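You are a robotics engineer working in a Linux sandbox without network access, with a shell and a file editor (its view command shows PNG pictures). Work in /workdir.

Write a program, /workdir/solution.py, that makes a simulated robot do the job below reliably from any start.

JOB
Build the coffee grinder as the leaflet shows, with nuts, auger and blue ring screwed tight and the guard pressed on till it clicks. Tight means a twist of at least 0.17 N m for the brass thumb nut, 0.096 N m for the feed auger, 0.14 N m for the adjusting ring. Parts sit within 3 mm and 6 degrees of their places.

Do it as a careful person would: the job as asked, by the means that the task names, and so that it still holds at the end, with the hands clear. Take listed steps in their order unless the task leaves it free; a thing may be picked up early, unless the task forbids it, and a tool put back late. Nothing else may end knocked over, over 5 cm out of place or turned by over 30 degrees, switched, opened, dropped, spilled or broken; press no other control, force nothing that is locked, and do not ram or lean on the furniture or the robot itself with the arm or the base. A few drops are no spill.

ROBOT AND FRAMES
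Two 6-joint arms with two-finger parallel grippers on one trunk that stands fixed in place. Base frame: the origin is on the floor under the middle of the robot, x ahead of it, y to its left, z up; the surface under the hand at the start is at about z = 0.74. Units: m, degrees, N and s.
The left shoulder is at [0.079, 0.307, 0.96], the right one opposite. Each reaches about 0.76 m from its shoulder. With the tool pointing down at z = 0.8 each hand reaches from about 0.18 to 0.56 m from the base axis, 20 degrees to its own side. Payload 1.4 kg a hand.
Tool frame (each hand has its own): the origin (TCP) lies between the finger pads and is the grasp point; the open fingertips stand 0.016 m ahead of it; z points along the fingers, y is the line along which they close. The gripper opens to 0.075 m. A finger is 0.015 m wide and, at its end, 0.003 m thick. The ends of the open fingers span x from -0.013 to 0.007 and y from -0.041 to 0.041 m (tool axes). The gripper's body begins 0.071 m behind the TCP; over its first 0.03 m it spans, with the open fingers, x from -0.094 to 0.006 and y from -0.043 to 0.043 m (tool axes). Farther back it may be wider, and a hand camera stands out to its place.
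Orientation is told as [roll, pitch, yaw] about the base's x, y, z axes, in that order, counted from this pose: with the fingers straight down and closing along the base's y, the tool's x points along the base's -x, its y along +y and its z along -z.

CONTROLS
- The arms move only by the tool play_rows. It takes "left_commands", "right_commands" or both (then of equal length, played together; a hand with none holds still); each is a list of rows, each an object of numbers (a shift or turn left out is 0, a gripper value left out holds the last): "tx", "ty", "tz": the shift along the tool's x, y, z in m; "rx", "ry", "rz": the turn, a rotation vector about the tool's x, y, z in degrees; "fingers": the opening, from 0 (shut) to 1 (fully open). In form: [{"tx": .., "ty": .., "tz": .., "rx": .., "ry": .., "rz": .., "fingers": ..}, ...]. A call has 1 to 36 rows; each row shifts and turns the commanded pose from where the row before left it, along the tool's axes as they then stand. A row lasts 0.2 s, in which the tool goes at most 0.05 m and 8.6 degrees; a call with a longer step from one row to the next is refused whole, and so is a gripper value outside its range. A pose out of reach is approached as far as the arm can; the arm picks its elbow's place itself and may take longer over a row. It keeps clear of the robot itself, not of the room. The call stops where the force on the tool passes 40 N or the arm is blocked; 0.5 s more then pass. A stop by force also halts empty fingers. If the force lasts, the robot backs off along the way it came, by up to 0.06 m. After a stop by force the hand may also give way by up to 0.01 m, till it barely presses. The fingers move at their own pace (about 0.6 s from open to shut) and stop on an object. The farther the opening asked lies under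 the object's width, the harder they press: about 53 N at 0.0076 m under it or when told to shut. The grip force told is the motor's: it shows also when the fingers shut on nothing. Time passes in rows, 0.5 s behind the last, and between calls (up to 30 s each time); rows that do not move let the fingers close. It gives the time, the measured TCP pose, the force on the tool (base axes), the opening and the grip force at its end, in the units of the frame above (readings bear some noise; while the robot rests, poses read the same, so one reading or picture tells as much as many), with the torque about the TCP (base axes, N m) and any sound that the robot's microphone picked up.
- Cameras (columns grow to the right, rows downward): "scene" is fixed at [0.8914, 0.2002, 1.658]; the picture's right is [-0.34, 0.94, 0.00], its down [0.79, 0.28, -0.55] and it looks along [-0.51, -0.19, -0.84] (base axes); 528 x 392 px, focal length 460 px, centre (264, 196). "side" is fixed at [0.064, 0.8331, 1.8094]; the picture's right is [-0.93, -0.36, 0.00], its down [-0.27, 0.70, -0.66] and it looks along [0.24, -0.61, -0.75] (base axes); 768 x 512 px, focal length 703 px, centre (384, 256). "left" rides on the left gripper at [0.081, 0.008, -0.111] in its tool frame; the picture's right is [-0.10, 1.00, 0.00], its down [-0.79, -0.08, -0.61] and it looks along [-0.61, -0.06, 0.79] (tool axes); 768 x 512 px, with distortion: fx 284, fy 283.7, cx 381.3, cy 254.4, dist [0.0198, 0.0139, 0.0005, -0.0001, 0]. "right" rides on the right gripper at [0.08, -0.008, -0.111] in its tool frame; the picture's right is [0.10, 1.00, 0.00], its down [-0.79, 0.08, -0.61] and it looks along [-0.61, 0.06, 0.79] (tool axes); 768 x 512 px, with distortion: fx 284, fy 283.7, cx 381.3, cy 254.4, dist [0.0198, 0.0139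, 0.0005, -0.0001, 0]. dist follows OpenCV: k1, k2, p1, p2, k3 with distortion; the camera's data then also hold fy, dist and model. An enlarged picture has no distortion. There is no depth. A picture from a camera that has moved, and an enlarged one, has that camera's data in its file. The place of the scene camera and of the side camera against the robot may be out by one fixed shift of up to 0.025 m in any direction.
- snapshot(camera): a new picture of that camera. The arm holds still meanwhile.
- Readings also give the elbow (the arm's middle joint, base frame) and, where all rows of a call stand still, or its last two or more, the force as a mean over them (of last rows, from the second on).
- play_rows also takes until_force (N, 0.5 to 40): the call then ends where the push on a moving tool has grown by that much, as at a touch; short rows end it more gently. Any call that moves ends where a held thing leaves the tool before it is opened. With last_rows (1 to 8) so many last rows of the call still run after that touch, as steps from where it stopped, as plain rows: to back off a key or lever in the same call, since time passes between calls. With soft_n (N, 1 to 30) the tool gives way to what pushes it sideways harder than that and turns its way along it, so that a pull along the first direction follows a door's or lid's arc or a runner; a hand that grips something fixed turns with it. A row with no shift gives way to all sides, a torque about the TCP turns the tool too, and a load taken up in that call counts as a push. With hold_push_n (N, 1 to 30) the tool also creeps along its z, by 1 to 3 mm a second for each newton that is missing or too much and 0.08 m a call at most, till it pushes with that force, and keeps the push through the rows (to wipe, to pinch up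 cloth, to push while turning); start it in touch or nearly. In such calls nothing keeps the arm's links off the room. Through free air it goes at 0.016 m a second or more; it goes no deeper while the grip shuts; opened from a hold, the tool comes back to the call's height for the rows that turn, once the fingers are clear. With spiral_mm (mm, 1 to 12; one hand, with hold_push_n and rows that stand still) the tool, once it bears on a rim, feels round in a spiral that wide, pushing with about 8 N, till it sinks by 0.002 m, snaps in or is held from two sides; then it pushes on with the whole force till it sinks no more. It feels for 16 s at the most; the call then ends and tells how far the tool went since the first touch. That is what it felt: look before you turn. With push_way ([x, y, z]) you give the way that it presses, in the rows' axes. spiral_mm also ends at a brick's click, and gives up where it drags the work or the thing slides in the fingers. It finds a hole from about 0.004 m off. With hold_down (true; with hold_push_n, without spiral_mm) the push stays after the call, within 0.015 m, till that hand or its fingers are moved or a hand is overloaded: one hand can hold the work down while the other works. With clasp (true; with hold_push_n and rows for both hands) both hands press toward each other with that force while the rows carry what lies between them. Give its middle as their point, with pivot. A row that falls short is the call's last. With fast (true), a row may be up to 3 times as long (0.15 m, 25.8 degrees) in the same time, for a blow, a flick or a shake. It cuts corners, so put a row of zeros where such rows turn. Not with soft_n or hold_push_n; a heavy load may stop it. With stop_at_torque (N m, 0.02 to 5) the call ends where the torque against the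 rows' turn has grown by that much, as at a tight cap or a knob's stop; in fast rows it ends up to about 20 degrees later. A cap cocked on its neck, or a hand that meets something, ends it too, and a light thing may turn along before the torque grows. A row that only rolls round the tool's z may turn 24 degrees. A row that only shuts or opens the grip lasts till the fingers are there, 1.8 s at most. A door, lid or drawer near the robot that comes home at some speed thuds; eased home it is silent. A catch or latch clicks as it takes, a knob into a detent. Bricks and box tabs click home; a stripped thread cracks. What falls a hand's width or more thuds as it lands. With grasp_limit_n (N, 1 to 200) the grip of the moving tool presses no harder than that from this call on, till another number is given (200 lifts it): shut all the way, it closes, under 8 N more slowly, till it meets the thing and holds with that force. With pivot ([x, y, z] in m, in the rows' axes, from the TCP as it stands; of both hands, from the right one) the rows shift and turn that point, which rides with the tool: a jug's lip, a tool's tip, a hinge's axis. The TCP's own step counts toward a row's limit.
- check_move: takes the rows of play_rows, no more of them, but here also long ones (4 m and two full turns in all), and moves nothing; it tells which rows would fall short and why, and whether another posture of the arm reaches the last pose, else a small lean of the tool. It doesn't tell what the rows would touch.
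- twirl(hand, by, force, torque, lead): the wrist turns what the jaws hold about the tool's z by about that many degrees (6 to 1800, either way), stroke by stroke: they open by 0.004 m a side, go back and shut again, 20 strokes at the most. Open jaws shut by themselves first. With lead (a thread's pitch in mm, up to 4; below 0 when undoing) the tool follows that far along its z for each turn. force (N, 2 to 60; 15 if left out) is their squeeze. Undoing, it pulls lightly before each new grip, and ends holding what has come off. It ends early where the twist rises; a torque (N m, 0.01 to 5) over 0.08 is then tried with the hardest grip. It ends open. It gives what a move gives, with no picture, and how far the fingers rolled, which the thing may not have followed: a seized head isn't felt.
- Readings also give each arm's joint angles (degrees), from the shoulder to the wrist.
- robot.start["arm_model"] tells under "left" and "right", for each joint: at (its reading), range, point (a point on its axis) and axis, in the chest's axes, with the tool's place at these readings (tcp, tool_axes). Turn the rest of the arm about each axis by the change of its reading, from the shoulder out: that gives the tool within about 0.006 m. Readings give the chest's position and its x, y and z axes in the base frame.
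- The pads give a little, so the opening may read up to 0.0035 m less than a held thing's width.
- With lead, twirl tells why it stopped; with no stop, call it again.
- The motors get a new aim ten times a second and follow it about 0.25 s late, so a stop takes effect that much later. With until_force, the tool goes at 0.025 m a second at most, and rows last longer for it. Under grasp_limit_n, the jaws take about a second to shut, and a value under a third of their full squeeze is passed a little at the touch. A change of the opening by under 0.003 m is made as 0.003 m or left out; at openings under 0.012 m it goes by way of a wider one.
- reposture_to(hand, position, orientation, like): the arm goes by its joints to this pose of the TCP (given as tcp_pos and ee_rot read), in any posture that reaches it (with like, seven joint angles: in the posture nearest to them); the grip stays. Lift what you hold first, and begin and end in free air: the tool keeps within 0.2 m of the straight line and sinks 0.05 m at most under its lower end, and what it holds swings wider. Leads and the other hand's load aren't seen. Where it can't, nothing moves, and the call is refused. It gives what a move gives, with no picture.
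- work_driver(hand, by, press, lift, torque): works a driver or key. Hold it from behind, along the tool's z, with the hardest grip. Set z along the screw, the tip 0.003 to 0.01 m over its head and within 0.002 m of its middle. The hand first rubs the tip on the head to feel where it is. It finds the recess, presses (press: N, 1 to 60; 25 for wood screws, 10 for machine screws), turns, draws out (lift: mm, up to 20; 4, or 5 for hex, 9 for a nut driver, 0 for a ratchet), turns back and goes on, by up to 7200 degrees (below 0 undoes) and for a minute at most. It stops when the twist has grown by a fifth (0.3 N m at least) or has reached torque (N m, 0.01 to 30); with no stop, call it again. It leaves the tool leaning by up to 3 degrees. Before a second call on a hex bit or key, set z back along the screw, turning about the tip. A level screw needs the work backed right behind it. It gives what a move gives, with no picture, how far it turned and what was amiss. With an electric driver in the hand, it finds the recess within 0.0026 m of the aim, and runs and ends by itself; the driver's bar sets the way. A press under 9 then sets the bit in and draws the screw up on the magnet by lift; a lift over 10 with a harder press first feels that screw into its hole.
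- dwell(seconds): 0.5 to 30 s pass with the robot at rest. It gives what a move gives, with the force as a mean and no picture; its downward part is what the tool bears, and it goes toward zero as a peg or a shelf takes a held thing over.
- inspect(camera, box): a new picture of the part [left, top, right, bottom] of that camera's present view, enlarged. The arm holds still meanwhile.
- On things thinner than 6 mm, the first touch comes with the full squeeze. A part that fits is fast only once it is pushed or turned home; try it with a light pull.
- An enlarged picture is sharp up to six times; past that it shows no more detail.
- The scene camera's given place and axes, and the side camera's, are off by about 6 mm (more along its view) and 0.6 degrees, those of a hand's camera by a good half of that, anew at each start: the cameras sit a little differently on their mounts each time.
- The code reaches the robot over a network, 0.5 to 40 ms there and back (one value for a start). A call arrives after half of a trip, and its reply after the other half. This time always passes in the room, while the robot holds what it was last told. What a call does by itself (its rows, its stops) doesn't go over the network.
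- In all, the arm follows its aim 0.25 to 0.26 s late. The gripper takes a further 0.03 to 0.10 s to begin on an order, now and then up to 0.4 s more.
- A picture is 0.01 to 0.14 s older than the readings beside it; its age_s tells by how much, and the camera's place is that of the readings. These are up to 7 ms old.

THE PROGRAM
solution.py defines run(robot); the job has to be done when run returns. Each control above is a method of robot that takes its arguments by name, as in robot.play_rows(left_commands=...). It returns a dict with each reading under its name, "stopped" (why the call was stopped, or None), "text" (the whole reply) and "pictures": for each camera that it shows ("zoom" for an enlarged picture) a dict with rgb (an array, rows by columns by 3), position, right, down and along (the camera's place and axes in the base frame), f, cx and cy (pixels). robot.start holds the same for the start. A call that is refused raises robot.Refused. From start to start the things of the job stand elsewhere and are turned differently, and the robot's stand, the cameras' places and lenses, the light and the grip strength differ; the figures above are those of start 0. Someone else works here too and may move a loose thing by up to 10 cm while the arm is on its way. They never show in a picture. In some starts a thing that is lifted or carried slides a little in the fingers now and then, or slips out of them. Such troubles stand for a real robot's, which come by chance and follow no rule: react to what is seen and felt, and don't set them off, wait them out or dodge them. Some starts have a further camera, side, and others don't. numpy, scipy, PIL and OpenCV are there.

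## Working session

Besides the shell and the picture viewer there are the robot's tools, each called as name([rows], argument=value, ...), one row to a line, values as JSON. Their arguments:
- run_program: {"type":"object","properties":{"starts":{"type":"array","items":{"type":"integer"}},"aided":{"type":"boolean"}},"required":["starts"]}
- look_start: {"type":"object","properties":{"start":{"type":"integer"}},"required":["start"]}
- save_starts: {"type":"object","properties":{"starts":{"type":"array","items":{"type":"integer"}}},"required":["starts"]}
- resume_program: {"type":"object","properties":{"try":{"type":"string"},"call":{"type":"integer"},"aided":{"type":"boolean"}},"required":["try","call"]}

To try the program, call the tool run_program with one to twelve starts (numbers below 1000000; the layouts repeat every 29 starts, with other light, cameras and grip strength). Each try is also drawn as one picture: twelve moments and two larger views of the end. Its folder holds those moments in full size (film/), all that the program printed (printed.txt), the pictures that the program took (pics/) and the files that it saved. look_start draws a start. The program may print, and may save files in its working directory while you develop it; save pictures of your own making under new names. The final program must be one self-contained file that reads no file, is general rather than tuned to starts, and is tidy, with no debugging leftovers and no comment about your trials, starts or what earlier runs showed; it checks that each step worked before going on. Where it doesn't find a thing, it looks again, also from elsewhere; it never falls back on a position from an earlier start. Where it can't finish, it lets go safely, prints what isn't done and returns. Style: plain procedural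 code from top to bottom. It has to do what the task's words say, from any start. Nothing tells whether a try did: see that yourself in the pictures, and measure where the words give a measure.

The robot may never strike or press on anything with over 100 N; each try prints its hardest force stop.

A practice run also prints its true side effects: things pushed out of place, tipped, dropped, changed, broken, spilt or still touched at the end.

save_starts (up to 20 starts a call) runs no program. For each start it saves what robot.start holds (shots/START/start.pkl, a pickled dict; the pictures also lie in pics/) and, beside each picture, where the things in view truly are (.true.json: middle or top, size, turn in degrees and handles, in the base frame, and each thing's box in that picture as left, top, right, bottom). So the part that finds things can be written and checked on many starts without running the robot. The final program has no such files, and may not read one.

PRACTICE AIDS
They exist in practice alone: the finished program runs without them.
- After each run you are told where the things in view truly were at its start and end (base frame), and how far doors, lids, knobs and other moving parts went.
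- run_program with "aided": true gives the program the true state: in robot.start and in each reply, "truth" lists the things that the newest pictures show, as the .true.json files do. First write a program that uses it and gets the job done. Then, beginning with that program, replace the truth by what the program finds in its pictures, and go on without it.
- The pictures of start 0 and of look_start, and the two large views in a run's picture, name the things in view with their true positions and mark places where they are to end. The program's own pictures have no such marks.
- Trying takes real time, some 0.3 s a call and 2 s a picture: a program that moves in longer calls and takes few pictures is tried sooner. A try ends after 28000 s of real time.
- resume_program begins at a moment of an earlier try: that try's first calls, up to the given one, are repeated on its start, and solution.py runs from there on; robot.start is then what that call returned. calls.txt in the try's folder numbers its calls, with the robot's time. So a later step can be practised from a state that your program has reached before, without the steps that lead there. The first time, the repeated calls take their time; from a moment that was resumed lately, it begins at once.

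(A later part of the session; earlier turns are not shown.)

```bash
cd /workdir; cat dev/lg.sh; dev/lg.sh 031_start202 85 130 200; ls runs/031_start202/ov | sed -n 1,200p | tr '\n' ' '
```

```text
#!/bin/bash
# lg.sh run from to [width]
awk -v a=$2 -v b=$3 '$1+0>=a && $1+0<=b' /workdir/runs/*$1*/log.txt | grep -v 'NEW KEYS' | sed -E "s/(left|right) joints allow a turn about the tool's z of: \[[^]]*\]//; s/the commanded pose is now the measured one//g; s/ t[0-9]+ r[0-9]+ / /; s/  +/ /g; s/-0\. /0 /g; s/0\. /0 /g" | cut -c1-${4:-190}
85 push [-10.92 -1.36 0 ] F [13.1 3.5 0.7] T [-0.25 -0.2 0.17] open 7.7 grip 57 off [16.5 1.7 -0.1] [-1.58 -2.42 2.57] z 59.9
86 push [-10.92 -1.36 0 ] F [15.1 3.1 0.3] T [-0.26 -0.01 0.13] open 7.7 grip 57 off [11.9 1.2 0.1] [-1.35 -1.68 1.73] z 60.1
87 push [-10.92 -1.36 0 ] F [12.3 2.1 -0.2] T [-0.16 -0.1 0.13] open 7.7 grip 57 off [10.4 1.3 0.2] [-1.17 -1.38 1.63] z 60.1
89 let go at z 0.0 F [12.3 2.1 -0.2] T [-0.16 -0.1 0.13] open 7.7 grip 57
95 study base [405.8 102. 739.3] -94 [ 7.2 0.7 -0.7] tilt 0.2 spin -94.0
95 CHECKPOINT base
99 study drive gear 0.62 moved [ 2.4 -0.2 -0.3] at [349.3 270.5 757.8] tilt 0
99 take drive gear l c2.2 [l5 r0 y-5]->[l4 r0 y0] stop 0 w20 g[ 1. 0 26.] to [405 102 782]
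104 settle 0 moves from [0.5 0.2 0 ] to 0.4 [0.5 0.2 0 ] [ 0 0.11 -0.04]
105 settle 0 moves from [ 0.1 0.2 -0.3] to 0.3 [ 0.1 0.2 -0.3] [ 0 0.11 -0.04]
106 shut F [-1.6 0.2 1.9] T [ 0.03 -0.02 -0.02] open 18.1 grip 16
108 !! stopped in row 10 (left hand): the held thing left the tool; stopped in row 10 (left hand): the held thing left the tool; 
110 FAILED the left arm stopped: stopped in row 10 (left hand): the held thing left the tool; @ send<follow<travel<descend_to<put_on<fit_part
112 let go at z 89.3 F [-0.8 -0.7 -0.9] T [-0.01 0.02 0.01] open 0.2 grip 0
119 study drive gear -0.05 moved [-6.2 -4.8 3.6] at [400 98.8 764.9] tilt 6
050_study_tingring.jpg 050_study_tingring.pkl 074_base_nderbase.jpg 074_base_nderbase.pkl 095_base_nderbase.jpg 095_base_nderbase.pkl 099_study_rivegear.jpg 099_study_rivegear.pkl 119_study_rivegear.jpg 119_study_rivegear.pkl 166_study_rivegear.jpg 166_study_rivegear.pkl 213_study_rivegear.jpg 213_study_rivegear.pkl 259_study_rivegear.jpg 259_study_rivegear.pkl 
```

View /workdir/runs/031_start202/film.png

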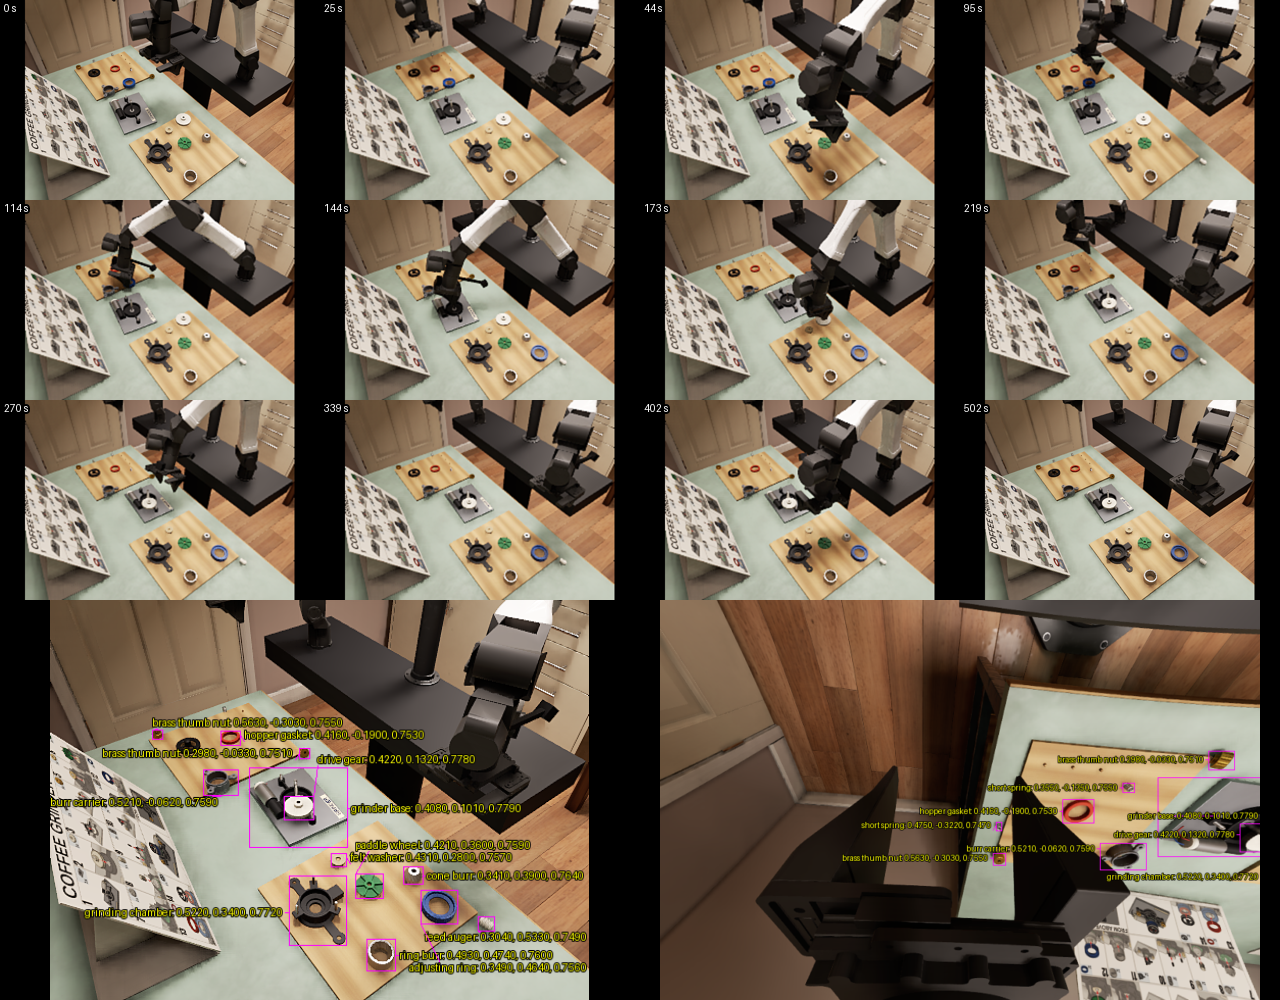

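```bash
cd /workdir; dev/lg.sh 031_start182 1430 1480 200; ls runs/031_start182/ov | grep jpg | tail -22 | tr '\n' ' '
```

```text
1431 tighten True steps [(np.float64(-2.2), 0.41)]
1435 seated adjusting ring h 0.5 sc 0.67 [0.49 0.55] [-0.8 -0.3 1.2] tilt 0.5 spin -0.2 
1435 CHECKPOINT adjusting ring cpu 282
1440 study hopper gasket 0.73 moved [1.2 2. 0 ] at [ 408.1 -222.8 754.3] tilt 0
1440 take hopper gasket r c3.4 [l25 r0 y-1]->[l25 r0 y-3] stop 2 w49 g[ 4. 0 20.] to [448 50 844]
1446 settle 1 moves from [1.3 1.1 1.9] to 0.9 [1. 0.8 1.1] [-0.04 -0.15 0.3 ]
1448 settle 1 moves from [1.4 1. 1.7] to 0.9 [-0.2 0.1 1.2] [-0.24 0.05 0.57]
1454 held 0.76 views [0.64 0.65] grasp change [-0.2 0.3 0 ] [-0.61 -0.04 -2.4 ] base [-1.2 -0.6 -0.9] tilt 0.3 spin -0.3
1455 settle 0 moves from [ 0.1 -0.3 -1.7] to 0.8 [ 0.1 -0.3 -1.7] [ 0.05 0.33 -0.01]
1456 sink 13.2 went [ -1.7 -1.7 -11.9] F [-0.9 -1.1 -0.6] T [-0.01 0 -0.02] open 42.0 grip 2
1456 entered True [-0.8 -0.4 0.3] entry 5.5
1459 sink -5.2 went [2.7 2.5 8.8] F [2. 3.3 0 ] T [ 0.02 -0.01 -0.02] open 42.0 grip 1
1461 let go at z 94.1 F [2. 3.3 0 ] T [ 0.02 -0.01 -0.02] open 42.0 grip 1
1465 seated hopper gasket h -0.4 sc 0.32 [0.55 0.58] [-0.8 -0.5 0.8] tilt 1.2 spin -0.2 
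1468 seated hopper gasket h 0.6 sc 0.29 [0.55 0.57] [-0.9 -0.3 1.8] tilt 2.6 spin -0.2 
1471 seated hopper gasket h 0.4 sc 0.30 [0.59 0.57] [-1. -0.5 1.6] tilt 2.6 spin -0.1 
1471 FAILED the hopper gasket isn't on its place @ confirm<put_on<fit_part
1476 study hopper gasket 0.15 moved [0.2 2.1 3. ] at [451.9 54.9 832. ] tilt 6
772_held_eedauger.jpg 775_held_eedauger.jpg 789_held_eedauger.jpg 792_held_eedauger.jpg 806_held_eedauger.jpg 820_study_eedauger.jpg 841_study_eedauger.jpg 862_study_eedauger.jpg 882_study_eedauger.jpg 904_study_eedauger.jpg 917_held_eedauger.jpg 925_held_eedauger.jpg 928_held_eedauger.jpg 936_held_eedauger.jpg 939_held_eedauger.jpg 947_held_eedauger.jpg 950_held_eedauger.jpg 958_held_eedauger.jpg 961_held_eedauger.jpg 975_held_eedauger.jpg 978_held_eedauger.jpg 992_held_eedauger.jpg 
```

```bash
cd /workdir; cat src/70_work.py
```

```text
# ---------------------------------------------------------------- handling parts

def seat_of(kind, number):
    """Where a part belongs, going by the part that it rests on."""
    host = {SPRING: CHAMBER, CARRIER: CHAMBER, BURR: CARRIER, RING: CARRIER, GASKET: RING, GUARD: RING}.get(kind)
    if host is None:
        return job.base.pose @ kind.seats[number]
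    under = parts_of(host)[0].seat
    under = frame(turn(UP * heading(under[:, 0])), under[:3, 3])
    return job.base.pose @ under @ inverse(host.seats[0]) @ kind.seats[number]


def take(item, way):
    arm, kind, grasp = way.arm, item.kind, way.grasp
    item.pose = way.pick @ grasp
    item.refused.append((arm, way.pick))
    anchor(arm)
    descend_to(arm, shifted(way.pick, UP * 25 * MM), way.width + SPARE)
    view, radius = look_at(arm, ball(centre_of(item), extent(kind) + 16 * MM)), extent(kind) + kind.height / 2
    spread = (2.5 * MM, 2.5 * MM, 0.8 * MM, 1 * DEG, 1 * DEG, 2 * DEG)
    starts = item.pose, slid(kind.solids, item.pose, view, centre_of(item), extent(kind), 7 * MM)
    found = max((fit(kind.solids, pose, [view], radius, fine_grains(kind), spread, slack=0.05 * MM) for pose in starts),
                key=lambda guess: guess.score)
    if found.score < 0.45 * item.score:
        raise Failed("the %s isn't under the hand" % kind.name)
    item.pose = found.pose
    pick = item.pose @ inverse(grasp)
    glide(arm, shifted(pick, UP * 12 * MM), learn=True)
    settle(arm, shifted(pick, UP * 12 * MM), UP * TIP, tolerance(1.5, 4, 2.5, 3), 3)
    glide(arm, pick)
    settle(arm, pick, UP * TIP, tolerance(2, 1.3, 3, 3), 3)
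    set_fingers(arm, (way.width - 6 * MM) * (kind is GASKET), kind.squeeze)
    if abs(arm.opening - way.width + 1 * MM) > 3.5 * MM and kind is not GASKET:
        raise Failed("the fingers missed the %s" % kind.name)
    item.grasp, item.home = inverse(hand_pose(arm)) @ item.pose, item.pose
    item.grasp[1, 3] = grasp[1, 3]
    arm.held, arm.width, arm.grip_width = item, way.width, arm.opening
    if kind is not BASE:
        rise(arm)


def rise(arm, pace=1):
    """Lifts the hand straight up; if it is over what is built, then clear of that."""
    pose = hand_pose(arm)
    top = max(carried(item.pose, item.kind.hull)[:, 2].max() for item in built())
    needed = (top + 8 * MM - hand_points(arm, pose)[:, 2].min()) * (flat_length(pose[:3, 3] - job.base.pose[:3, 3]) < 0.09)
    follow(arm, nearest_joints(arm, [shifted(pose, UP * height) for height in np.linspace(0, max(needed, 28 * MM), 5)[1:]]), pace=pace)


def set_down(arm, pose):
    """Sets the held part on the ground."""
    item = arm.held
    goal = pose @ inverse(item.grasp)
    descend_to(arm, shifted(goal, UP * 22 * MM))
    glide(arm, shifted(goal, UP * 5 * MM), learn=True)
    glide(arm, shifted(goal, -UP * 2 * MM))
    settle(arm, shifted(goal, -UP * 1 * MM), item.grasp[:3, 3], tolerance(20, 2, 4, 20), 2)
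    let_go(arm)
    item.pose = righted(item.kind, item.pose)
    withdraw(arm)


def lined_up(arm, seat):
    """The tool's pose that puts the held part on seat with the least turn."""
    item = arm.held
    spin = heading((inverse(seat) @ hand_pose(arm) @ item.grasp)[:, 0])
    if item.kind.folds:
        spin -= wrap(spin, 2 * np.pi / item.kind.folds)
    return seat @ frame(turn(UP * spin)) @ inverse(item.grasp)


def height_over(arm, seat):
    return (hand_pose(arm) @ arm.held.grasp)[2, 3] - seat[2, 3]


def shoulder_sink(arm, point):
    """How a point of the tool moves for each radian that the shoulder alone lets it down."""
    pose, points, axes = chain(arm, true_joints(arm))
    return cross(axes[1], carried(pose, point) - points[1])


def sink(arm, point, depth):
    """Lets the hand down, or up, by the shoulder alone, as far as it goes without force."""
    end = carried(hand_pose(arm), point)[2] - depth
    for more in np.array([0, 1.5, 3]) * MM * np.sign(depth):
        left = carried(hand_pose(arm), point)[2] - end
        if left * np.sign(depth) < 2.5 * MM or (more > 0 and arm.force[2] > 4):
            return
        follow(arm, [true_joints(arm) + np.eye(6)[1] * (left + more) / -shoulder_sink(arm, point)[2]])


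def aim_over(arm, seat):
    """Sets the part where the shoulder alone will lower it onto its pin."""
    kind, foot = arm.held.kind, arm.held.grasp[:3, 3]
    slope = shoulder_sink(arm, foot)
    slope /= -slope[2]
    shear = np.eye(6)
    shear[:2, 2] = slope[:2]
    goal = shifted(lined_up(arm, seat), UP * (kind.entry - 1 * MM) - slope * (HOVER + 1 * MM))
    spin = np.clip(0.6 * MM / kind.radius / DEG, 0, 3) if kind.folds else 20
    if norm((goal - hand_pose(arm))[:3, 3]) > 7 * MM:
        glide(arm, goal, learn=True)
    return settle(arm, goal, foot, tolerance(0.7, 3, 2.5 if kind.radius > 20 * MM else 4, spin) @ shear, 8)


def on_pin(arm):
    """Whether something holds the part back as the wrist sways it to and fro along the gap between the fingers."""
    foot, aim = arm.held.grasp[:3, 3], arm.aim.copy()
    pose, points, axes = chain(arm, true_joints(arm))
    start, ways, sway = carried(pose, foot), [], np.zeros(6)
    sway[3:5] = unit(np.linalg.solve(jacobian(start, points, axes)[:2, 3:5], cross(UP, pose[:3, 1])[:2])) * 2.3 * DEG
    for side in (1, -1):
        send(arm, [aim + side * sway / 2, aim + side * sway])
        ways.append(flat_length(carried(hand_pose(arm), foot) - start))
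    send(arm, [aim])
    return max(ways) < 4.5 * MM


def has_entered(arm, number):
    """Whether the held part, let down, is on its pin or in its bore. Where something stopped it, the pictures tell."""
    kind = arm.held.kind
    if height_over(arm, seat_of(kind, number)) < max(kind.entry - 4.5 * MM, 1.5 * MM) and arm.force[2] < 2.5 and not kind.tight:
        return kind is not SPRING or on_pin(arm)
    follow(arm, [true_joints(arm)])
    sight_held(arm, True)
    offset = (hand_pose(arm) @ arm.held.grasp - seat_of(kind, number))[:3, 3]
    depth = kind.entry - offset[2]
    return depth > 2 * MM and flat_length(offset) < (2.6 * MM if depth > 4 * MM else 2 * MM)


def enter(arm, number):
    """Gets the held part onto its pin or into its bore."""
    item, kind = arm.held, arm.held.kind
    for attempt, aside in enumerate(np.array([0, 0.6, 1.6, -1.4, 3, -2.6]) * MM):
        if sight_held(arm, attempt % 3 > 0) < (0.42 if kind is GASKET else 0.15):
            raise Failed("the %s isn't seen in the fingers" % kind.name)
        seat = seat_of(kind, number)
        aim_over(arm, shifted(seat, aside * unit(cross(UP, hand_pose(arm)[:3, 1]))))
        sink(arm, item.grasp[:3, 3], height_over(arm, seat) - max(kind.entry - 7 * MM, -1 * MM))
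        if has_entered(arm, number):
            return seat_of(kind, number)
        glide(arm, shifted(hand_pose(arm), UP * (kind.entry + HOVER + 3 * MM - height_over(arm, seat))))
    raise Failed("the %s doesn't go onto its place" % kind.name)


def let_go(arm):
    """Opens the fingers; where they meet something in opening, then a little higher."""
    item = arm.held
    item.pose, arm.held = hand_pose(arm) @ item.grasp, None
    follow(arm, [true_joints(arm)])
    for _ in range(4):
        set_fingers(arm, arm.width + 5 * MM)
        if arm.opening > arm.width:
            break
        set_fingers(arm, arm.opening - 3.5 * MM)
        sink(arm, UP * TIP, -5 * MM)
    return item


def withdraw(arm):
    rise(arm, 1.5)
    set_fingers(arm, OPEN)


def confirm(arm, item, number, highest):
    """Looks, if need be from other sides too, whether a part is on its pin. Tells how far it stands over its seat."""
    for yaw in (None, -50, 50):
        seat = seat_of(item.kind, number)
        if yaw:
            travel(arm, viewpoint(arm, seat[:3, 3] + item.kind.middle, yaw * DEG, 0.07), OPEN)
        height, score = sight_seated(arm, item, seat, 0, item.kind.entry if yaw else highest)
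        if score > (0.34 if item.kind in (CONE, AUGER) else 0.4):
            return height
    item.seat = None
    raise Failed("the %s isn't on its place" % item.kind.name)


def put_on(way, number):
    """Brings the held part to its place and lets it slide down there."""
    arm = way.arm
    item, kind, job.clicked = arm.held, arm.held.kind, False
    descend_to(arm, shifted(way.place @ way.grasp @ inverse(item.grasp), UP * (kind.entry + 12 * MM)))
    watch(arm, way.place[:3, 3] + UP * kind.entry / 2)
    seat = enter(arm, number)
    if kind is GASKET:
        # The fingers squeeze the gasket narrower than its ring, so they have to open above that.
        sink(arm, item.grasp[:3, 3], height_over(arm, seat) - 5.5 * MM)
    else:
        glide(arm, shifted(lined_up(arm, seat), UP * max(way.stop or -1 * MM, kind.release)))
    let_go(arm)
    drop = item.pose[2, 3] - seat[2, 3]
    item.pose = shifted(item.pose, -UP * drop)
    item.seat = inverse(job.base.pose) @ item.pose
    withdraw(arm)
    return confirm(arm, item, number, max(drop, 0) + 3 * MM)


def press_plan(item, top, opening, avoid):
    """The handiest arm and pose that set both fingertips on a part's top, turned away from the poses to avoid."""
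    poses = GRASP_TURNS.copy()
    corner = poses[..., :3, 2] * TIP - poses[..., :3, 0] * np.clip(poses[..., 2:3, 0] * 0.1, -5 * MM, 5 * MM)
    poses[..., :3, 3] = top - corner
    costs = np.array([strain(arm, poses, opening, 30 * MM, 2 * DEG) for arm in job.arms])
    costs += ((LEANS - 11 * DEG) / (15 * DEG)) ** 2 + sum(3 * (poses[..., :3, 1] @ bad[:3, 1]) ** 2 for bad in avoid)
    cloud = cloud_near(top, item)
    for k in np.argsort(costs.ravel())[:400]:
        index = np.unravel_index(k, costs.shape)
        if np.isfinite(costs[index]) and room_at(poses[index[1:]], opening, cloud) > 1.5 * MM:
            return job.arms[index[0]], poses[index[1:]]
    raise Failed("no hand can press on the %s" % item.kind.name)


def press(item, number, height, avoid):
    """Presses a part down with the fingertips, harder and harder, until it clicks or the force is spent."""
    kind, seat, opening = item.kind, seat_of(item.kind, number), 2 * item.kind.crown - 2 * MM
    arm, pose = press_plan(item, seat[:3, 3] + UP * (height + kind.crown_height), opening, avoid)
    avoid.append(pose)
    descend_to(arm, shifted(pose, UP * 20 * MM), OPEN)
    watch(arm, seat[:3, 3])
    pose = shifted(pose, -UP * height)
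    height = confirm(arm, item, number, kind.entry)
    pose = shifted(pose, (seat_of(kind, number) - seat)[:3, 3] + UP * height)
    set_fingers(arm, opening)
    glide(arm, shifted(pose, UP * 4 * MM), learn=True)
    settle(arm, shifted(pose, UP * 4 * MM), UP * TIP, tolerance(1.3, 2.5, 3, 8), 4)
    glide(arm, shifted(pose, -UP * 1 * MM))
    for force in np.arange(5, 2 * kind.push, 4.5):
        low = (hand_pose(arm) - pose)[2, 3]
        stopped = glide(arm, shifted(pose, UP * (low - 1 * MM)), push=-UP * force, may_stop=True)
        if stopped or job.clicked or arm.force[2] > kind.push:
            break
    follow(arm, [true_joints(arm)])
    withdraw(arm)
    return confirm(arm, item, number, max(height, 0) + 2 * MM)


def nudge(item):
    """Draws a part that the fingers can't get round into the open, with the fingertips on its top."""
    points, centre = carried(item.pose, item.kind.hull), centre_of(item)
    cloud, room = cloud_near(centre, item), item.kind.radius + 20 * MM
    away = max((level(angle) * 24 * MM for angle in SPINS), key=lambda way: min(flat_length(cloud - centre - way).min(), room)
               - 0.3 * min(span(arm, centre + way) for arm in job.arms))
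    arm, pose = press_plan(item, points[np.argmax(points[:, 2] - 0.1 * flat_length(points - centre))], 0, [])
    descend_to(arm, shifted(pose, UP * 12 * MM), 0)
    glide(arm, shifted(pose, UP * 3 * MM), learn=True)
    settle(arm, shifted(pose, UP * 3 * MM), UP * TIP, tolerance(1.5, 2, 4, 10), 3)
    for goal in (pose, shifted(pose, away)):
        glide(arm, goal, push=-UP * 3)
    withdraw(arm)
    item.pose = shifted(item.pose, away * 0.7)


def stroke_plan(item, low):
    """The longest run of tool poses, clockwise round a seated part, along which the fingers can hold it."""
    table, widths, dislike = grasp_table(item.kind)
    cloud, best = cloud_near(low, item), None
    for arm in sorted(job.arms, key=lambda arm: span(arm, low)):
        for poses, width, extra in zip(frame(None, low) @ table[:3], widths, dislike[:, 0, 0]):
            cost = strain(arm, poses, width, item.kind.entry + 10 * MM)
            for lean in np.flatnonzero((LEANS > -1 * DEG) & (LEANS < 51 * DEG)):
                run = []
                for spin in range(2 * len(SPINS), 0, -1):
                    pose = poses[spin % len(SPINS), lean]
                    fits = np.isfinite(cost[spin % len(SPINS), lean]) and room_at(pose, width + 10 * MM, cloud) > 3 * MM
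                    run = run + [pose] if fits else []
                    merit = min(len(run), 42) - 4 * extra - LEANS[lean] / (5 * DEG) - 20 * span(arm, low)
                    if len(run) > 3 and (best is None or merit > best.merit):
                        best = Record(arm=arm, merit=merit, poses=run, width=width, low=low)
    if best is None:
        raise Failed("no hand can turn the %s" % item.kind.name)
    return best


def tighten(arm, item, axis, wide):
    """With a firm grip, turns on in small steps until the wrist bears well over the twist that is asked for."""
    set_fingers(arm, 0, 40)
    start, joints, aim = hand_pose(arm), true_joints(arm), arm.aim.copy()
    wanted, angle, twist = 1.5 * item.kind.tight + 0.08, 0.0, -0.1
    while twist < wanted and angle < 50 * DEG:
        angle += max((wanted + 0.06 - twist) / STIFFNESS[5], 1.2 * DEG)
        send(arm, [aim + joint_path(arm, [turned(start, -UP * angle, axis)])[0] - joints])
        twist = (arm.torque[2] + (abs(arm.aim[5] - arm.joints[5]) - arm.lag[:, 5].mean()) * STIFFNESS[5]) / 2
    follow(arm, [true_joints(arm)])
    set_fingers(arm, wide)
    if twist < wanted:
        glide(arm, start)
    return twist >= wanted


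def rewind(arm, path):
    follow(arm, path[:np.argmin(np.abs(path[:, 5] - true_joints(arm)[5])) + 1][::-1], learn=True, pace=2.9)


def screw(item, number):
    """Screws a part down by light strokes, whose slip spares the thread, and then tightens it."""
    kind, seat = item.kind, seat_of(item.kind, number)
    run = stroke_plan(item, seat[:3, 3])
    arm, wide, height = run.arm, run.width + 10 * MM, item.pose[2, 3] - seat[2, 3]
    descend_to(arm, shifted(run.poses[0], UP * (height + 25 * MM)), wide)
    watch(arm, seat[:3, 3])
    height, _ = sight_seated(arm, item, seat, height, kind.entry)
    advance, met = kind.pitch * len(run.poses) / len(SPINS), False
    for stroke, spent in enumerate(np.arange(-height, height + 6 * MM + 3 * advance, advance), 1):
        seat, near = seat_of(kind, number), 2.2 * MM + 0.25 * max(spent, 0)
        poses = [shifted(pose, seat[:3, 3] - run.low + UP * max(height, 0)) for pose in run.poses]
        path = joint_path(arm, poses)
        if stroke == 1:
            glide(arm, poses[0], learn=True)
        if settle(arm, poses[0], UP * TIP, tolerance(2.2 - 0.7 * met, 1.6, 5, 10), 2) > 5:
            raise Failed("the fingers are caught beside the %s" % kind.name)
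        if met and height < near and tighten(arm, item, seat[:3, 3], wide):
            withdraw(arm)
            return confirm(arm, item, number, 3 * MM)
        set_fingers(arm, 0, kind.stroke_grip)
        stop = {"stop_at_torque": 0.07} if height < near + advance and not met else {}
        met = follow(arm, path, push=-UP * 2, pace=2, may_stop=True, **stop) or height < -1 * MM
        set_fingers(arm, wide)
        rewind(arm, path)
        height -= advance
        if met or stroke % max(4, 80 // len(poses)) == 0:
            height, _ = sight_seated(arm, item, seat, max(height, 0), max(height, 0) + 3 * MM)
    raise Failed("the %s doesn't screw down" % kind.name)
```

```bash
cd /workdir; cat src/80_job.py src/36_parts.py
```

```text
# ---------------------------------------------------------------- the job

def locate(kind, number):
    """The handiest loose part of a kind, freshly looked at."""
    for attempt in range(6):
        items = [item for item in loose() if item.kind is kind]
        if items:
            item = min(items, key=lambda item: slant(item.pose) + norm((item.pose - seat_of(kind, number))[:3, 3]))
            before = thing(kind, item.pose)
            if study(item) > 0.27 - 0.02 * attempt:
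                return item
            job.lost.append(before)
        search(kind)
    raise Failed("the %s isn't found" % kind.name)


def stage(item, way):
    take(item, way)
    set_down(way.arm, way.place @ way.grasp)
    item.refused = []


def fetch(kind, number):
    """Takes a part in a grasp that suits its place, setting it down on the way where that helps."""
    for stagings in range(5):
        item = locate(kind, number)
        way = plan(item, seat_of(kind, number), kind.entry)
        cost = way.cost - 2 * stagings if way else np.inf
        detour = plan_staging(item, number, cost) if cost > 3.5 else None
        if detour:
            stage(item, detour)
        elif way:
            take(item, way)
            return way
        elif item.score < 0.45:
            job.lost.append(thing(kind, item.pose))
            search(kind)
        elif stagings % 2:
            nudge(item)
    raise Failed("no hand can bring the %s to its place" % kind.name)


def recover():
    """Puts back what a hand still holds and gets the hands clear of the work."""
    for arm in job.arms:
        item = arm.held
        if item and item is not job.base and arm.opening > arm.grip_width - 3 * MM:
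            rise(arm)
            set_down(arm, item.home)
        elif item or headroom(arm, hand_pose(arm)) < 8 * MM:
            arm.width = max(arm.width * bool(item), arm.opening)
            if item:
                let_go(arm)
                item.pose = righted(item.kind, item.pose)
            set_fingers(arm, arm.width + 5 * MM)
            withdraw(arm)


def persist(step, *arguments):
    """Tries a step again and again, clearing up after each mishap."""
    for arm in job.arms:
        arm.wariness = 0.0
    for _ in range(7):
        try:
            recover()
            if job.base_lost:
                search(BASE)
            return step(*arguments)
        except (Failed, job.robot.Refused, ValueError, IndexError, ArithmeticError, cv2.error) as mishap:
            print("Trying again:", mishap)
    raise Failed("the tries are used up")


def base_goal():
    """The spot in the lane between the boards where both arms can work on the base, and the ground it sweeps on the way."""
    start, beside = job.base.pose[:3, 3], beside_boards(job.cells)
    inland = cv2.distanceTransform(job.table, cv2.DIST_L2, 5) * 4 * MM
    lane = (inland > 0.105) & between_boards(job.cells) & (beside > 0.105) & (beside < 0.2)
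    lane &= (job.cells[..., 0] > 0.385) & (job.cells[..., 0] < start[0])
    reach = sum(np.maximum(flat_length(job.cells - arm.square[0]), 0.43) for arm in job.arms) / 2
    cost = reach + 3 * np.maximum(BASE.radius + 20 * MM - beside, 0) + 0.15 * flat_length(job.cells - start)
    best = np.unravel_index(np.where(lane, cost, np.inf).argmin(), cost.shape)
    goal = np.array([*job.cells[best][:2], TABLE])
    if not lane[best] or np.mean([max(span(arm, start), 0.45) for arm in job.arms]) < reach[best] + 0.035:
        return None, None
    along = np.clip(dot((job.cells - start)[..., :2], (goal - start)[:2]) / flat_length(goal - start) ** 2, 0, 1)
    return goal, flat_length(job.cells - start - along[..., None] * (goal - start)) < BASE.radius + 6 * MM


def drag(goal):
    """Draws the base over the table by its shaft."""
    way = plan(job.base, shifted(job.base.pose, (goal - job.base.pose[:3, 3]) * [1, 1, 0]))
    if way is None:
        return
    take(job.base, way)
    job.base_lost = True
    arm, shaft = way.arm, carried(job.base.grasp, BASE.grips[0, :3])
    start = hand_pose(arm)
    whole = (goal - carried(start, shaft)) * [1, 1, 0]
    for _ in range(12):
        done = dot(carried(hand_pose(arm), shaft) - carried(start, shaft), unit(whole))
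        if done > norm(whole) - 12 * MM:
            break
        glide(arm, shifted(start, unit(whole) * min(done + 35 * MM, norm(whole))), push=unit(whole) * 11)
    let_go(arm)
    withdraw(arm)
    job.base.pose = frame(None, [*carried(job.base.pose, BASE.grips[0, :3])[:2], TABLE])
    study_base()


def bring_base():
    """Draws the base into good reach of both arms, after clearing its way."""
    goal, zone = base_goal()
    if goal is None:
        return
    for item in sorted(loose(), key=lambda item: -item.kind.radius):
        if zone[cell_of(carried(item.pose, item.kind.hull))].any():
            if study(item) < 0.25:
                job.lost.append(thing(item.kind, item.pose))
                search(item.kind)
                raise Failed("the %s isn't where it was" % item.kind.name)
            way = plan_staging(item, 0, np.inf, zone)
            if way:
                stage(item, way)
    study_base()
    drag(goal)


def fit_part(kind, number):
    """Puts one part on, unless it is on already, and screws or presses it home."""
    seat = seat_of(kind, number)
    on = [item for item in built() if item.kind is kind and flat_length((item.pose - seat)[:3, 3]) < 10 * MM]
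    if on:
        item, arm = on[0], min(job.arms, key=lambda arm: span(arm, seat[:3, 3]))
        travel(arm, viewpoint(arm, seat[:3, 3] + kind.middle, 0, 0.07), OPEN)
        watch(arm, seat[:3, 3])
        height = confirm(arm, item, number, kind.entry)
    else:
        way = fetch(kind, number)
        item = way.arm.held
        height = put_on(way, number)
    tried = []
    if kind.tight:
        height = screw(item, number)
    while kind.push and len(tried) < 2 and (height > 2 * MM or kind is GUARD and not job.clicked):
        height = press(item, number, height, tried)
    if abs(height) > 3.5 * MM and kind is not SPRING or kind is GUARD and not job.clicked:
        raise Failed("the %s isn't home" % kind.name)


def start_up(robot):
    job.robot, job.random = robot, np.random.default_rng(1)
    job.arms = [make_arm(name, robot.start) for name in ("right", "left")]
    job.base = thing(BASE, np.eye(4))
    job.base.seat = np.eye(4)
    job.things, job.fittings, job.lost, job.tours = [], [], [], 0
    job.clicked, job.base_lost = False, False
    take_readings(robot.start)
    for arm in job.arms:
        arm.lens = make_view(arm, robot.start["pictures"][arm.name])
    for arm in job.arms:
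        anchor(arm)


def run(robot):
    start_up(robot)
    steps = [(kind, number) for kind in LEAFLET for number in range(len(kind.seats))]
    try:
        persist(survey)
        persist(bring_base)
        while steps:
            persist(fit_part, *steps[0])
            steps.pop(0)
    except Failed:
        print("Not done:", ", ".join(kind.name for kind, _ in steps))
    try:
        persist(lambda: [park(arm) for arm in job.arms])
    except Failed:
        print("The hands could not be parked.")
    if not steps:
        print("The grinder is built.")

# ---------------------------------------------------------------- the grinder (sizes in mm, z up from each part's foot)

POSTS = (90, 210, 330)
STUDS = (0, 180)


def kind(name, colour, solids, seats=(), grips=(), entry=0, folds=0, tilts=(), spins=1, squeeze=20, flat_grips=()):
    """seats: (radius, angle, height) on the base; grips: (x, y, z, width); entry: how far it slides to its seat;
    folds: in how many turns it fits, 0 for any; tilts: how it may lie; spins: in how many turns a fit is begun;
    squeeze: the grip (N); flat_grips: which of the grips are on flats across x; colour: see colour_of."""
    hull = np.concatenate([carried(solid.pose, skin(solid)) for solid in solids])
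    height = hull[:, 2].max()
    return Record(name=name, solids=solids, hull=hull, height=height, radius=np.hypot(*hull[:, :2].T).max(),
                  middle=UP * height / 2, entry=entry * MM, folds=folds, grips=np.array(grips) * MM, tilts=tilts,
                  colour=np.array(colour), flat_grips=flat_grips, outlines={}, tight=0, push=0, release=-1 * MM,
                  spins=np.arange(spins) * 2 * np.pi / spins, squeeze=squeeze,
                  seats=[frame(None, (level(angle * DEG) * radius + UP * z) * MM) for radius, angle, z in seats])


TRAY = kind("board", (0, 0.35, -0.45), [block((-145, 145), (-135, 135), (0, 8), edges="t")], folds=2)

PEG = kind("peg", (0, 0.35, -0.45), [tube(2.5, 0, 0, 6)])
REST = kind("rest", (0, 0.35, -0.45), [block((-4, 4), (-12, 12), (0, 7)), tube(3.5, 0, 7, 11)])
BOARD_FITTINGS = ([(PEG, -110, y) for y in (-105, -60, -15)], [(REST, -100, 15), (REST, -10, -95), (REST, -20, -15)])

BASE = kind("grinder base", (0, 0, 0), [
    block((-95, 95), (-70, 70), (0, 12)), tube(36, 33, 12, 28, edges="tis"), tube(33, 0, 12, 16, edges=""),
    tube(9, 0, 16, 17, edges="t"), tube(4, 0, 17, 76.8, edges="s"), tube(4, 0, 76.8, 78, top=2.9, edges="t"),
    tube(15, 0, 13.5, 72, at=(0, 52, 27), lying=True, edges="bs"),
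    tube(11, 0, -28.5, 13.5, at=(0, 52, 27), lying=True, edges="bs"),
    *[solid for spin in STUDS for solid in (
        tube(8, 0, 12, 28, at=(68, 0, 0), spin=spin, edges="tbs"), block((35, 61), (-2, 2), (12, 26), spin, "t"),
        tube(3, 0, 28, 42.3, at=(68, 0, 0), spin=spin, edges="s"),
        tube(3, 0, 42.3, 43.3, top=2, at=(68, 0, 0), spin=spin, edges="t"))]], grips=[(0, 0, 55, 8)], folds=1, squeeze=60)

GEAR = kind("drive gear", (0.2, 0.06, 0.06), [tube(30.1, 0, 0.2, 8.7), *bevelled(10, 4.4, 8.7, 19, 1.3, "ts")],
            [(0, 0, 17)], [(0, 0, 16, 20)], 61, tilts=[13])

CHAMBER = kind("grinding chamber", (-1.47, 0.14, 0.03), [
    tube(36, 10, 0, 3.8), tube(29.8, 27.3, 3.8, 25.5, edges="tis"), tube(27.3, 16.5, 3.8, 10.5, edges="i"),
    block((-11, 11), (-54, -28), (9, 21)),
    *[solid for spin in STUDS for solid in (
        block((35, 59), (-8, 8), (0, 3.8), spin, "tb"), tube(11, 3.75, 0, 3.8, at=(68, 0, 0), spin=spin))],
    *[solid for spin in POSTS for solid in (
        block((28, 45), (-7, 7), (21, 25.4), spin), tube(2.5, 0, 25.4, 47.6, at=(38, 0, 0), spin=spin, edges="s"),
        tube(2.5, 0, 47.6, 48.7, top=1.5, at=(38, 0, 0), spin=spin, edges="t"))]],
    [(0, 0, 28)], [(0, 0, 22, 59.6), (0, -44, 17, 22), *[(*level(spin * DEG)[:2] * 38, 37, 5) for spin in POSTS]],
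    15.3, 1, squeeze=35, flat_grips=[1])

NUT = kind("brass thumb nut", (-0.55, 0.34, -0.7), [*bevelled(12.25, 3.3, 4.7, 15, 0.8), tube(6.9, 3.3, 0, 4.7, edges="bsu")],
           [(68, spin, 31.8) for spin in STUDS], [(0, 0, 10, 24.4)], 11.5, tilts=[20, 48, 90, 180])

WASHER = kind("felt washer", (0.02, 0.15, -0.15), [tube(14.9, 4.5, 0.3, 4.7)], [(0, 0, 36)], [(0, 0, 3, 30)], 42)

PADDLE = kind("paddle wheel", (-0.32, -0.53, -0.39), [tube(24.8, 0, 0.3, 2.2), tube(9, 4.4, 2.2, 7.8, edges="i")],
              [(0, 0, 41)], [(0, 0, 2, 50)], 37)

CONE = kind("cone burr", (-0.4, 0.1, -0.03), [tube(16.5, 0, 0.3, 7, edges="bs"), tube(16.7, 4.4, 7, 17.7, top=10.1, edges="tbis")],
            [(0, 0, 49)], [(0, 0, 5, 34)], 29, tilts=[20])

AUGER = kind("feed auger", (0.05, 0.08, 0.01), [
    tube(7.7, 4.2, 0, 10, edges="bsu"), tube(7.7, 0, 10, 19.8, edges="s"), tube(7.7, 0, 19.8, 22.1, top=5.6, edges="tbs"),
    coil(7.9, 2.9, 2, 18.5, 5)], [(0, 0, 67.3)], [(0, 0, 13, 18.5)], 10.7, tilts=[90], spins=5)

SPRING = kind("short spring", (-0.37, 0.16, -0.05), [tube(4.85, 3.2, 0.6, 13.4), tube(4.1, 3.9, 0, 14, edges="")],
              [(38, spin, 53.6) for spin in POSTS], [(0, 0, 12, 10)], 24, tilts=[90])
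SPRING_CLOSE_UP = altered(SPRING, solids=[hoop(4, 2, z) for z in (1, 4, 7, 10, 13)], outlines={})

CARRIER = kind("burr carrier", (-0.9, 0.15, 0.01), [
    tube(26, 22, 0, 18), tube(25, 22, 18, 22.4, edges="ti"), tube(22, 18.7, 0, 3, edges="iu"),
    *[solid for spin in POSTS for solid in (
        block((25, 33), (-5, 5), (13.5, 18), spin, "tb"),
        tube(7.5, 3.05, 13.5, 18, at=(38, 0, 0), spin=spin, edges="tbisu"))]],
    [(0, 0, 54.3)], [(0, 0, 17, 52)], 8.9, 3)

BURR = kind("ring burr", (-0.47, 0.24, -0.14), [tube(20.5, 17.3, 0, 0.9, edges=""), *bevelled(21.4, 17.3, 0.9, 24, 1)],
            [(0, 0, 57.5)], [(0, 0, 18, 42.8)], 19.3)

RING = kind("adjusting ring", (-0.94, -0.31, 0.62), [tube(29.4, 24.9, 0.3, 15.6), tube(24.9, 18, 9, 10.7, edges="i")],
            [(0, 0, 73.3)], [(0, 0, 12.5, 58.8)], 8.6)

GASKET = kind("hopper gasket", (-0.97, 1.0, -0.25), [tube(24.55, 17.85, 1, 9), tube(23.4, 19, 0, 10, edges="")],
              [(0, 0, 83.8)], [(0, 0, 8.5, 49)], 5.5, squeeze=6)

GUARD = kind("finger guard", (-1.45, 0.18, 0), [tube(29.3, 19.1, 0, 7.8), *bevelled(7.8, 0, 4, 23.7, 3, "ts")],
             [(0, 0, 90.3)], [(0, 0, 16, 16)], 6)

# Threads: the twist that counts as tight (N m), the pitch, and the grip (N) while running down.
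for part, tight, pitch, stroke_grip in ((NUT, 0.17, 1, 8), (AUGER, 0.096, 1.25, 10), (RING, 0.14, 2, 6)):
    part.tight, part.pitch, part.stroke_grip, part.release = tight, pitch * MM, stroke_grip, part.entry - 7 * MM

# Where the fingertips press a part home: the radius and the height on it, and the most force (N).
for part, radius, height, force in ((GEAR, 8, 19, 8), (CHAMBER, 28.5, 25.5, 10), (WASHER, 8, 5, 6), (PADDLE, 8, 8, 6),
                                    (CONE, 8, 17.6, 8), (CARRIER, 23.5, 22.4, 8), (BURR, 20, 24, 8), (GASKET, 21, 10, 16),
                                    (GUARD, 24, 7.5, 31)):
    part.crown, part.crown_height, part.push = radius * MM, height * MM, force

LARGE = [CHAMBER, GUARD, CARRIER, RING, GASKET, PADDLE, GEAR, BURR]
SMALL = [NUT, CONE, WASHER, AUGER, SPRING]
LEAFLET = [GEAR, CHAMBER, NUT, WASHER, PADDLE, CONE, AUGER, SPRING, CARRIER, BURR, RING, GASKET, GUARD]
```

```bash
cd /workdir; cat src/60_look.py
```

```text
# ---------------------------------------------------------------- looking

SURVEY = [(0.32, 0.44, 0.93, 10, -5, 0), (0.45, 0.48, 0.92, 75, 10, 0), (0.47, 0.42, 0.93, -20, 15, 14),
          (0.47, 0.32, 0.93, 85, 0, -10), (0.56, 0.30, 0.92, 5, 28, -10), (0.52, 0.13, 0.92, 25, 25, 5),
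          (0.45, 0.20, 0.93, -90, 0, 0), (0.42, 0.04, 0.92, -45, 10, 15), (0.38, 0.08, 0.93, 50, 0, 0),
          (0.29, 0.18, 0.91, 15, -18, -10)]


def tour(arm, stray=0.0):
    """Pictures of the arm's half of the table from many sides; stray varies the viewpoints."""
    views = []
    for x, y, z, yaw, lean, roll in SURVEY:
        pose = tool_pose([x, arm.side * y, z], arm.side * yaw * DEG, lean * DEG, arm.side * roll * DEG)
        varied = turned(shifted(pose, job.random.uniform(-stray, stray, 3) * [1, 1, 0]),
                        UP * job.random.uniform(-stray, stray) * 10, pose[:3, 3])
        travel(arm, varied if postures(arm, varied)[1] > 0 else pose, OPEN, pace=2)
        views.append(look(arm))
    park(arm)
    return views


def survey():
    """Finds the arms' true geometry, the boards, the base and the parts."""
    views = [arm.lens for arm in job.arms]
    for arm in job.arms:
        park(arm)
    for arm in job.arms:
        views += tour(arm)
        seat_camera(arm, [view for view in views if view.arm is arm])
    pairs = matched_rays(views)
    calibrate(views, pairs)
    map_ground(views)
    job.things = [job.base]
    middle = np.mean([board.pose[:3, 3] for board in job.boards], 0)
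    find_base(views, [middle + [ahead, 0, 0] for ahead in (-0.03, 0.05, 0.13)], 0.045)
    find_parts(views, LARGE)
    recalibrate(views, pairs)
    job.fittings = [thing(kind, board.pose @ frame(None, np.array([x, y, 8]) * MM))
                    for board, fittings in zip(job.boards, BOARD_FITTINGS) for kind, x, y in fittings]
    find_parts(views, SMALL)
    job.tours += 1
    if job.tours < 3 and np.median([item.rating for item in job.things]) < 0.35:
        raise Failed("the parts aren't seen clearly")


def search(kind):
    """Looks over the table again, from other viewpoints, and finds the base and all loose parts afresh."""
    job.tours += 1
    if job.tours > 16:
        raise Failed("the %s isn't found" % kind.name)
    views = [view for arm in job.arms for view in tour(arm, 0.04)]
    job.things = built()
    find_base(views, [job.base.pose[:3, 3] + [x, y, 0] for x, y in ((0, 0), (-0.06, -0.06), (-0.06, 0.06), (0.06, -0.06), (0.06, 0.06))], 0.05)
    kinds = LARGE + SMALL
    find_parts(views, sorted(kinds, key=lambda other: other is not kind) if job.tours % 2 else kinds)


def ball(centre, radius):
    return centre + unit(np.random.default_rng(0).normal(size=(60, 3))) * radius


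def solids_of(items):
    return [solid for item in items for solid in placed(item.kind.solids, item.pose)]


def fine_grains(kind):
    return (2, 1.2, 0.7, 0.45) if kind.radius > 35 * MM else (1.2, 0.7, 0.4, 0.25)


def views_round(point, radius, distance):
    """Enlarged pictures of a place from two sides."""
    arm, views = min(job.arms, key=lambda arm: span(arm, point)), []
    yaws = (np.array([-40, 40]) + job.random.uniform(-12, 12)) * DEG
    for yaw in yaws[::-1] if arm.side * arm.joints[5] < 0 else yaws:
        travel(arm, viewpoint(arm, point, yaw, distance), OPEN, pace=2)
        views.append(look_at(arm, ball(point, radius)))
    return views


def study(item):
    """Looks at a loose part closely, in doubt a second time. Tells how well the pictures bear it out."""
    for _ in range(2):
        merit = recognise(item, views_round(centre_of(item), extent(item.kind) + 16 * MM, 0.06 + 0.8 * item.kind.radius))
        if not 0.17 < merit < 0.38:
            break
    return merit


def study_base():
    centre = job.base.pose[:3, 3].copy()
    views = views_round(centre + UP * 30 * MM, 0.13, 0.16)
    find_base(views, [centre], 0.015)
    move_base(fit(BASE.solids, job.base.pose, views, 0.16, (1.2, 0.8), LYING_FLAT, slack=0.7 * MM).pose)


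def rest_height(kind, pose):
    """How far a part's lowest point lies over the ground, or over its pegs."""
    points = carried(pose, kind.hull)
    height = np.min(points[:, 2] - ground_height(points))
    return height - 7 * MM * (kind in (WASHER, PADDLE, CONE) and height > 3.5 * MM)


def righted(kind, pose):
    """The nearest pose in which a part stands or lies on flat ground."""
    pose = turned(pose, -unit(cross(UP, pose[:3, 2])) * wrap(slant(pose), np.pi / 2), carried(pose, kind.middle))
    return shifted(pose, -UP * rest_height(kind, pose))


def at_rest(kind, found, views):
    """A fit, or one that rests flat on the ground if the pictures bear that out nearly as well."""
    flat = best_fit(kind, [righted(kind, found.pose)], views, fine_grains(kind), RESTING, slack=0.7 * MM)
    on_edge = abs(beside_boards(carried(found.pose, kind.middle))) < kind.radius + 2 * MM
    return flat if flat.score > found.score * (0.93 if on_edge else 0.75) else found


def bore_shade(kind, pose, views):
    """Whether the pictures are dark where the pose puts the mouth of a nut's or an auger's bore."""
    rings = np.array([[level(angle) * radius * MM for angle in SPINS[::3]] for radius in (1.2, 2.4, 5, 6.2)])
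    total = 0
    for view in views:
        facing = unit(carried(inverse(pose), view.pose[:3, 3]) - kind.middle)[2]
        pixels = pixels_of(view, carried(pose, rings + UP * kind.height * (facing > 0)))
        tone = np.log(sample(view.rgb, pixels).sum(-1) + 30.0)
        shade = np.clip(tone[2:].mean() - tone[:2].mean(), -0.1, 0.9) - 0.22
        total += shade * max(abs(facing) - 0.25, 0) * (kind is NUT or facing < 0)
    return total


def recognise(item, views):
    """Finds from close pictures where a loose part is and how it lies."""
    kind, centre, grains = SPRING_CLOSE_UP if item.kind is SPRING else item.kind, centre_of(item), fine_grains(item.kind)
    scans = scan(kind, edge_patches(views, centre, extent(kind) + 10 * MM, grains[1] * MM), centre, 8 * MM)
    poses = [item.pose]
    for tilt in (0, *kind.tilts):
        poses += [pose for _, pose in scans if abs(slant(pose) - tilt * DEG) < DEG][:2 if tilt else 1]
    best = best_fit(kind, poses, views, grains, LYING_ANYHOW, slack=0.7 * MM)
    if best.score < 0.46 and scans:
        wider = best_fit(kind, [pose for _, pose in scans[:16]], views, grains, LYING_ANYHOW, slack=0.7 * MM)
        best = wider if wider.score > best.score + 0.04 else best
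    best = at_rest(kind, best, views)
    if kind in (NUT, AUGER):
        flipped = best.pose @ turned(np.eye(4), [np.pi, 0, 0], UP * kind.hull[:, 2].mean())
        flipped = at_rest(kind, best_fit(kind, [flipped], views, grains, LYING_ANYHOW, slack=0.7 * MM), views)
        best = max(best, flipped, key=lambda guess: guess.score + bore_shade(kind, guess.pose, views))
    item.pose, item.score = shifted(best.pose, UP * max(TABLE - carried(best.pose, kind.hull)[:, 2].min(), 0)), best.score
    return rating(kind, best, views)


def fit_assembly(view, point, cover, skip):
    """Where a picture shows the base with what is built on it."""
    solids = [solid for item in built() if item is not skip for solid in placed(item.kind.solids, item.seat)]
    start = frame(turn(UP * heading(job.base.pose[:, 0])), [*job.base.pose[:2, 3], TABLE])
    spread = (4 * MM, 4 * MM, 1 * MM, 0.3 * DEG, 0.3 * DEG, 2 * DEG)
    near = fit(solids, start, [view], 0.16, (1.2, 0.6), spread, cover, slack=0.01 * MM)
    if near.score > 0.56:
        return near
    start = slid(solids, start, view, point, 0.12, 14 * MM, cover)
    sight = point - view.pose[:3, 3]
    start = shifted(start, sight * (TABLE - start[2, 3]) / sight[2] * (sight[2] < -0.6 * norm(sight)))
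    far = fit(solids, start, [view], 0.16, (1.2, 0.6), spread, cover, slack=0.01 * MM)
    return far if far.score > near.score else near


def watch(arm, point):
    """Lets the other hand look on from its own side."""
    watcher = other(arm)
    hand = hand_pose(watcher)
    if angle_between(hand[:3, 2], point - hand[:3, 3]) < 14 * DEG and watcher.opening > 0.07:
        return
    for pose in viewpoints(watcher, point, -watcher.side * 25 * DEG, (0.27, 0.33, 0.4, 0.22, 0.17), (45, 35, 55, 25, 15)):
        if arms_apart(watcher, joint_path(watcher, [pose])[0], true_joints(arm)) > 0.1:
            return travel(watcher, pose, OPEN, polite=False, pace=2)
    park(watcher)


def two_views(arm, point, item):
    """Pictures of a part at the assembly by both hands, made to agree on what else is built."""
    hand = hand_pose(arm)
    cover = [gripper(hand, arm.opening)] + (placed(item.kind.solids, hand @ item.grasp) if arm.held else [])
    views = [look_at(eye, ball(point, max(item.kind.radius + 10 * MM, 55 * MM))) for eye in (arm, other(arm))]
    for view in views:
        found = fit_assembly(view, point, cover, item)
        view.score = found.score
        if view.arm is arm and found.score > 0.33:
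            move_base(found.pose)
        elif found.score > 0.3:
            change = job.base.pose @ inverse(found.pose)
            view.pose, view.hand = change @ view.pose, change @ view.hand
    if max(view.score for view in views) < 0.33:
        job.base_lost = True
        raise Failed("the base isn't where it was")
    return views


def sight_held(arm, touched):
    """Finds how a part that hangs over its seat sits in the fingers, and where the seat is.
    It may have slid down on the way, or up where it has touched."""
    item, kind = arm.held, arm.held.kind
    views = two_views(arm, carried(hand_pose(arm) @ item.grasp, -UP * 12 * MM), item)
    to_tool = inverse(views[0].hand)
    local = [altered(view, pose=to_tool @ view.pose, hand=to_tool @ view.hand) for view in views]
    cover = [gripper(np.eye(4), arm.opening)] + placed(solids_of(built()), to_tool)
    spread = (2.5 * MM, 0.6 * MM, 2.5 * MM, 2 * DEG, 6 * DEG, 3 * DEG)
    sight = unit((carried(item.grasp, kind.middle) - arm.mount[:3, 3]) * [1, 0, 1])
    solids = kind.solids
    if kind is GASKET:
        across = frame(turn(UP * (heading(item.grasp[1]) + np.pi / 2)))
        solids = [altered(solid, pose=across, squash=np.clip(arm.opening / arm.width, 0.5, 1)) for solid in solids]
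    found = [fit(solids, shifted(item.grasp, shift * MM), local, extent(kind) + kind.height / 2, fine_grains(kind), spread,
                 cover, 0.15 * MM) for shift in ((0 * UP, -3 * UP) if touched else (0 * UP, 5 * sight, 4 * UP))]
    best = max(found, key=lambda guess: (guess.score - 0.2) * guess.count ** 0.3 * (1.2 if guess is found[0] else 1))
    item.grasp = best.pose
    return best.score


def sight_seated(arm, item, seat, expected, highest):
    """Finds how far over its seat a part stands on its pin, and how clearly the pictures show it there."""
    kind = item.kind
    spin = heading((inverse(seat) @ item.pose)[:, 0]) * bool(kind.folds)
    place = inverse(job.base.pose) @ seat @ frame(turn(UP * spin))
    views = two_views(arm, seat[:3, 3] + kind.middle, item)
    cover = [gripper(hand_pose(arm), arm.opening)] + solids_of(each for each in built() if each is not item)
    spread, found = (0.25 * MM, 0.25 * MM, 1.5 * MM, 1.5 * DEG, 1.5 * DEG, 2 * DEG), []
    for heights in ([expected], np.arange(0, max(highest, 0) + 2.4 * MM, 2.5 * MM)):
        poses = [shifted(job.base.pose @ place, UP * height) for height in heights]
        found.append(best_fit(kind, poses, views, fine_grains(kind)[1:], spread, cover, 0.15 * MM))
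    best = found[int(found[1].score > found[0].score + 0.06)]
    item.pose, item.seat = best.pose, inverse(job.base.pose) @ best.pose
    return item.seat[2, 3] - place[2, 3], best.score
```

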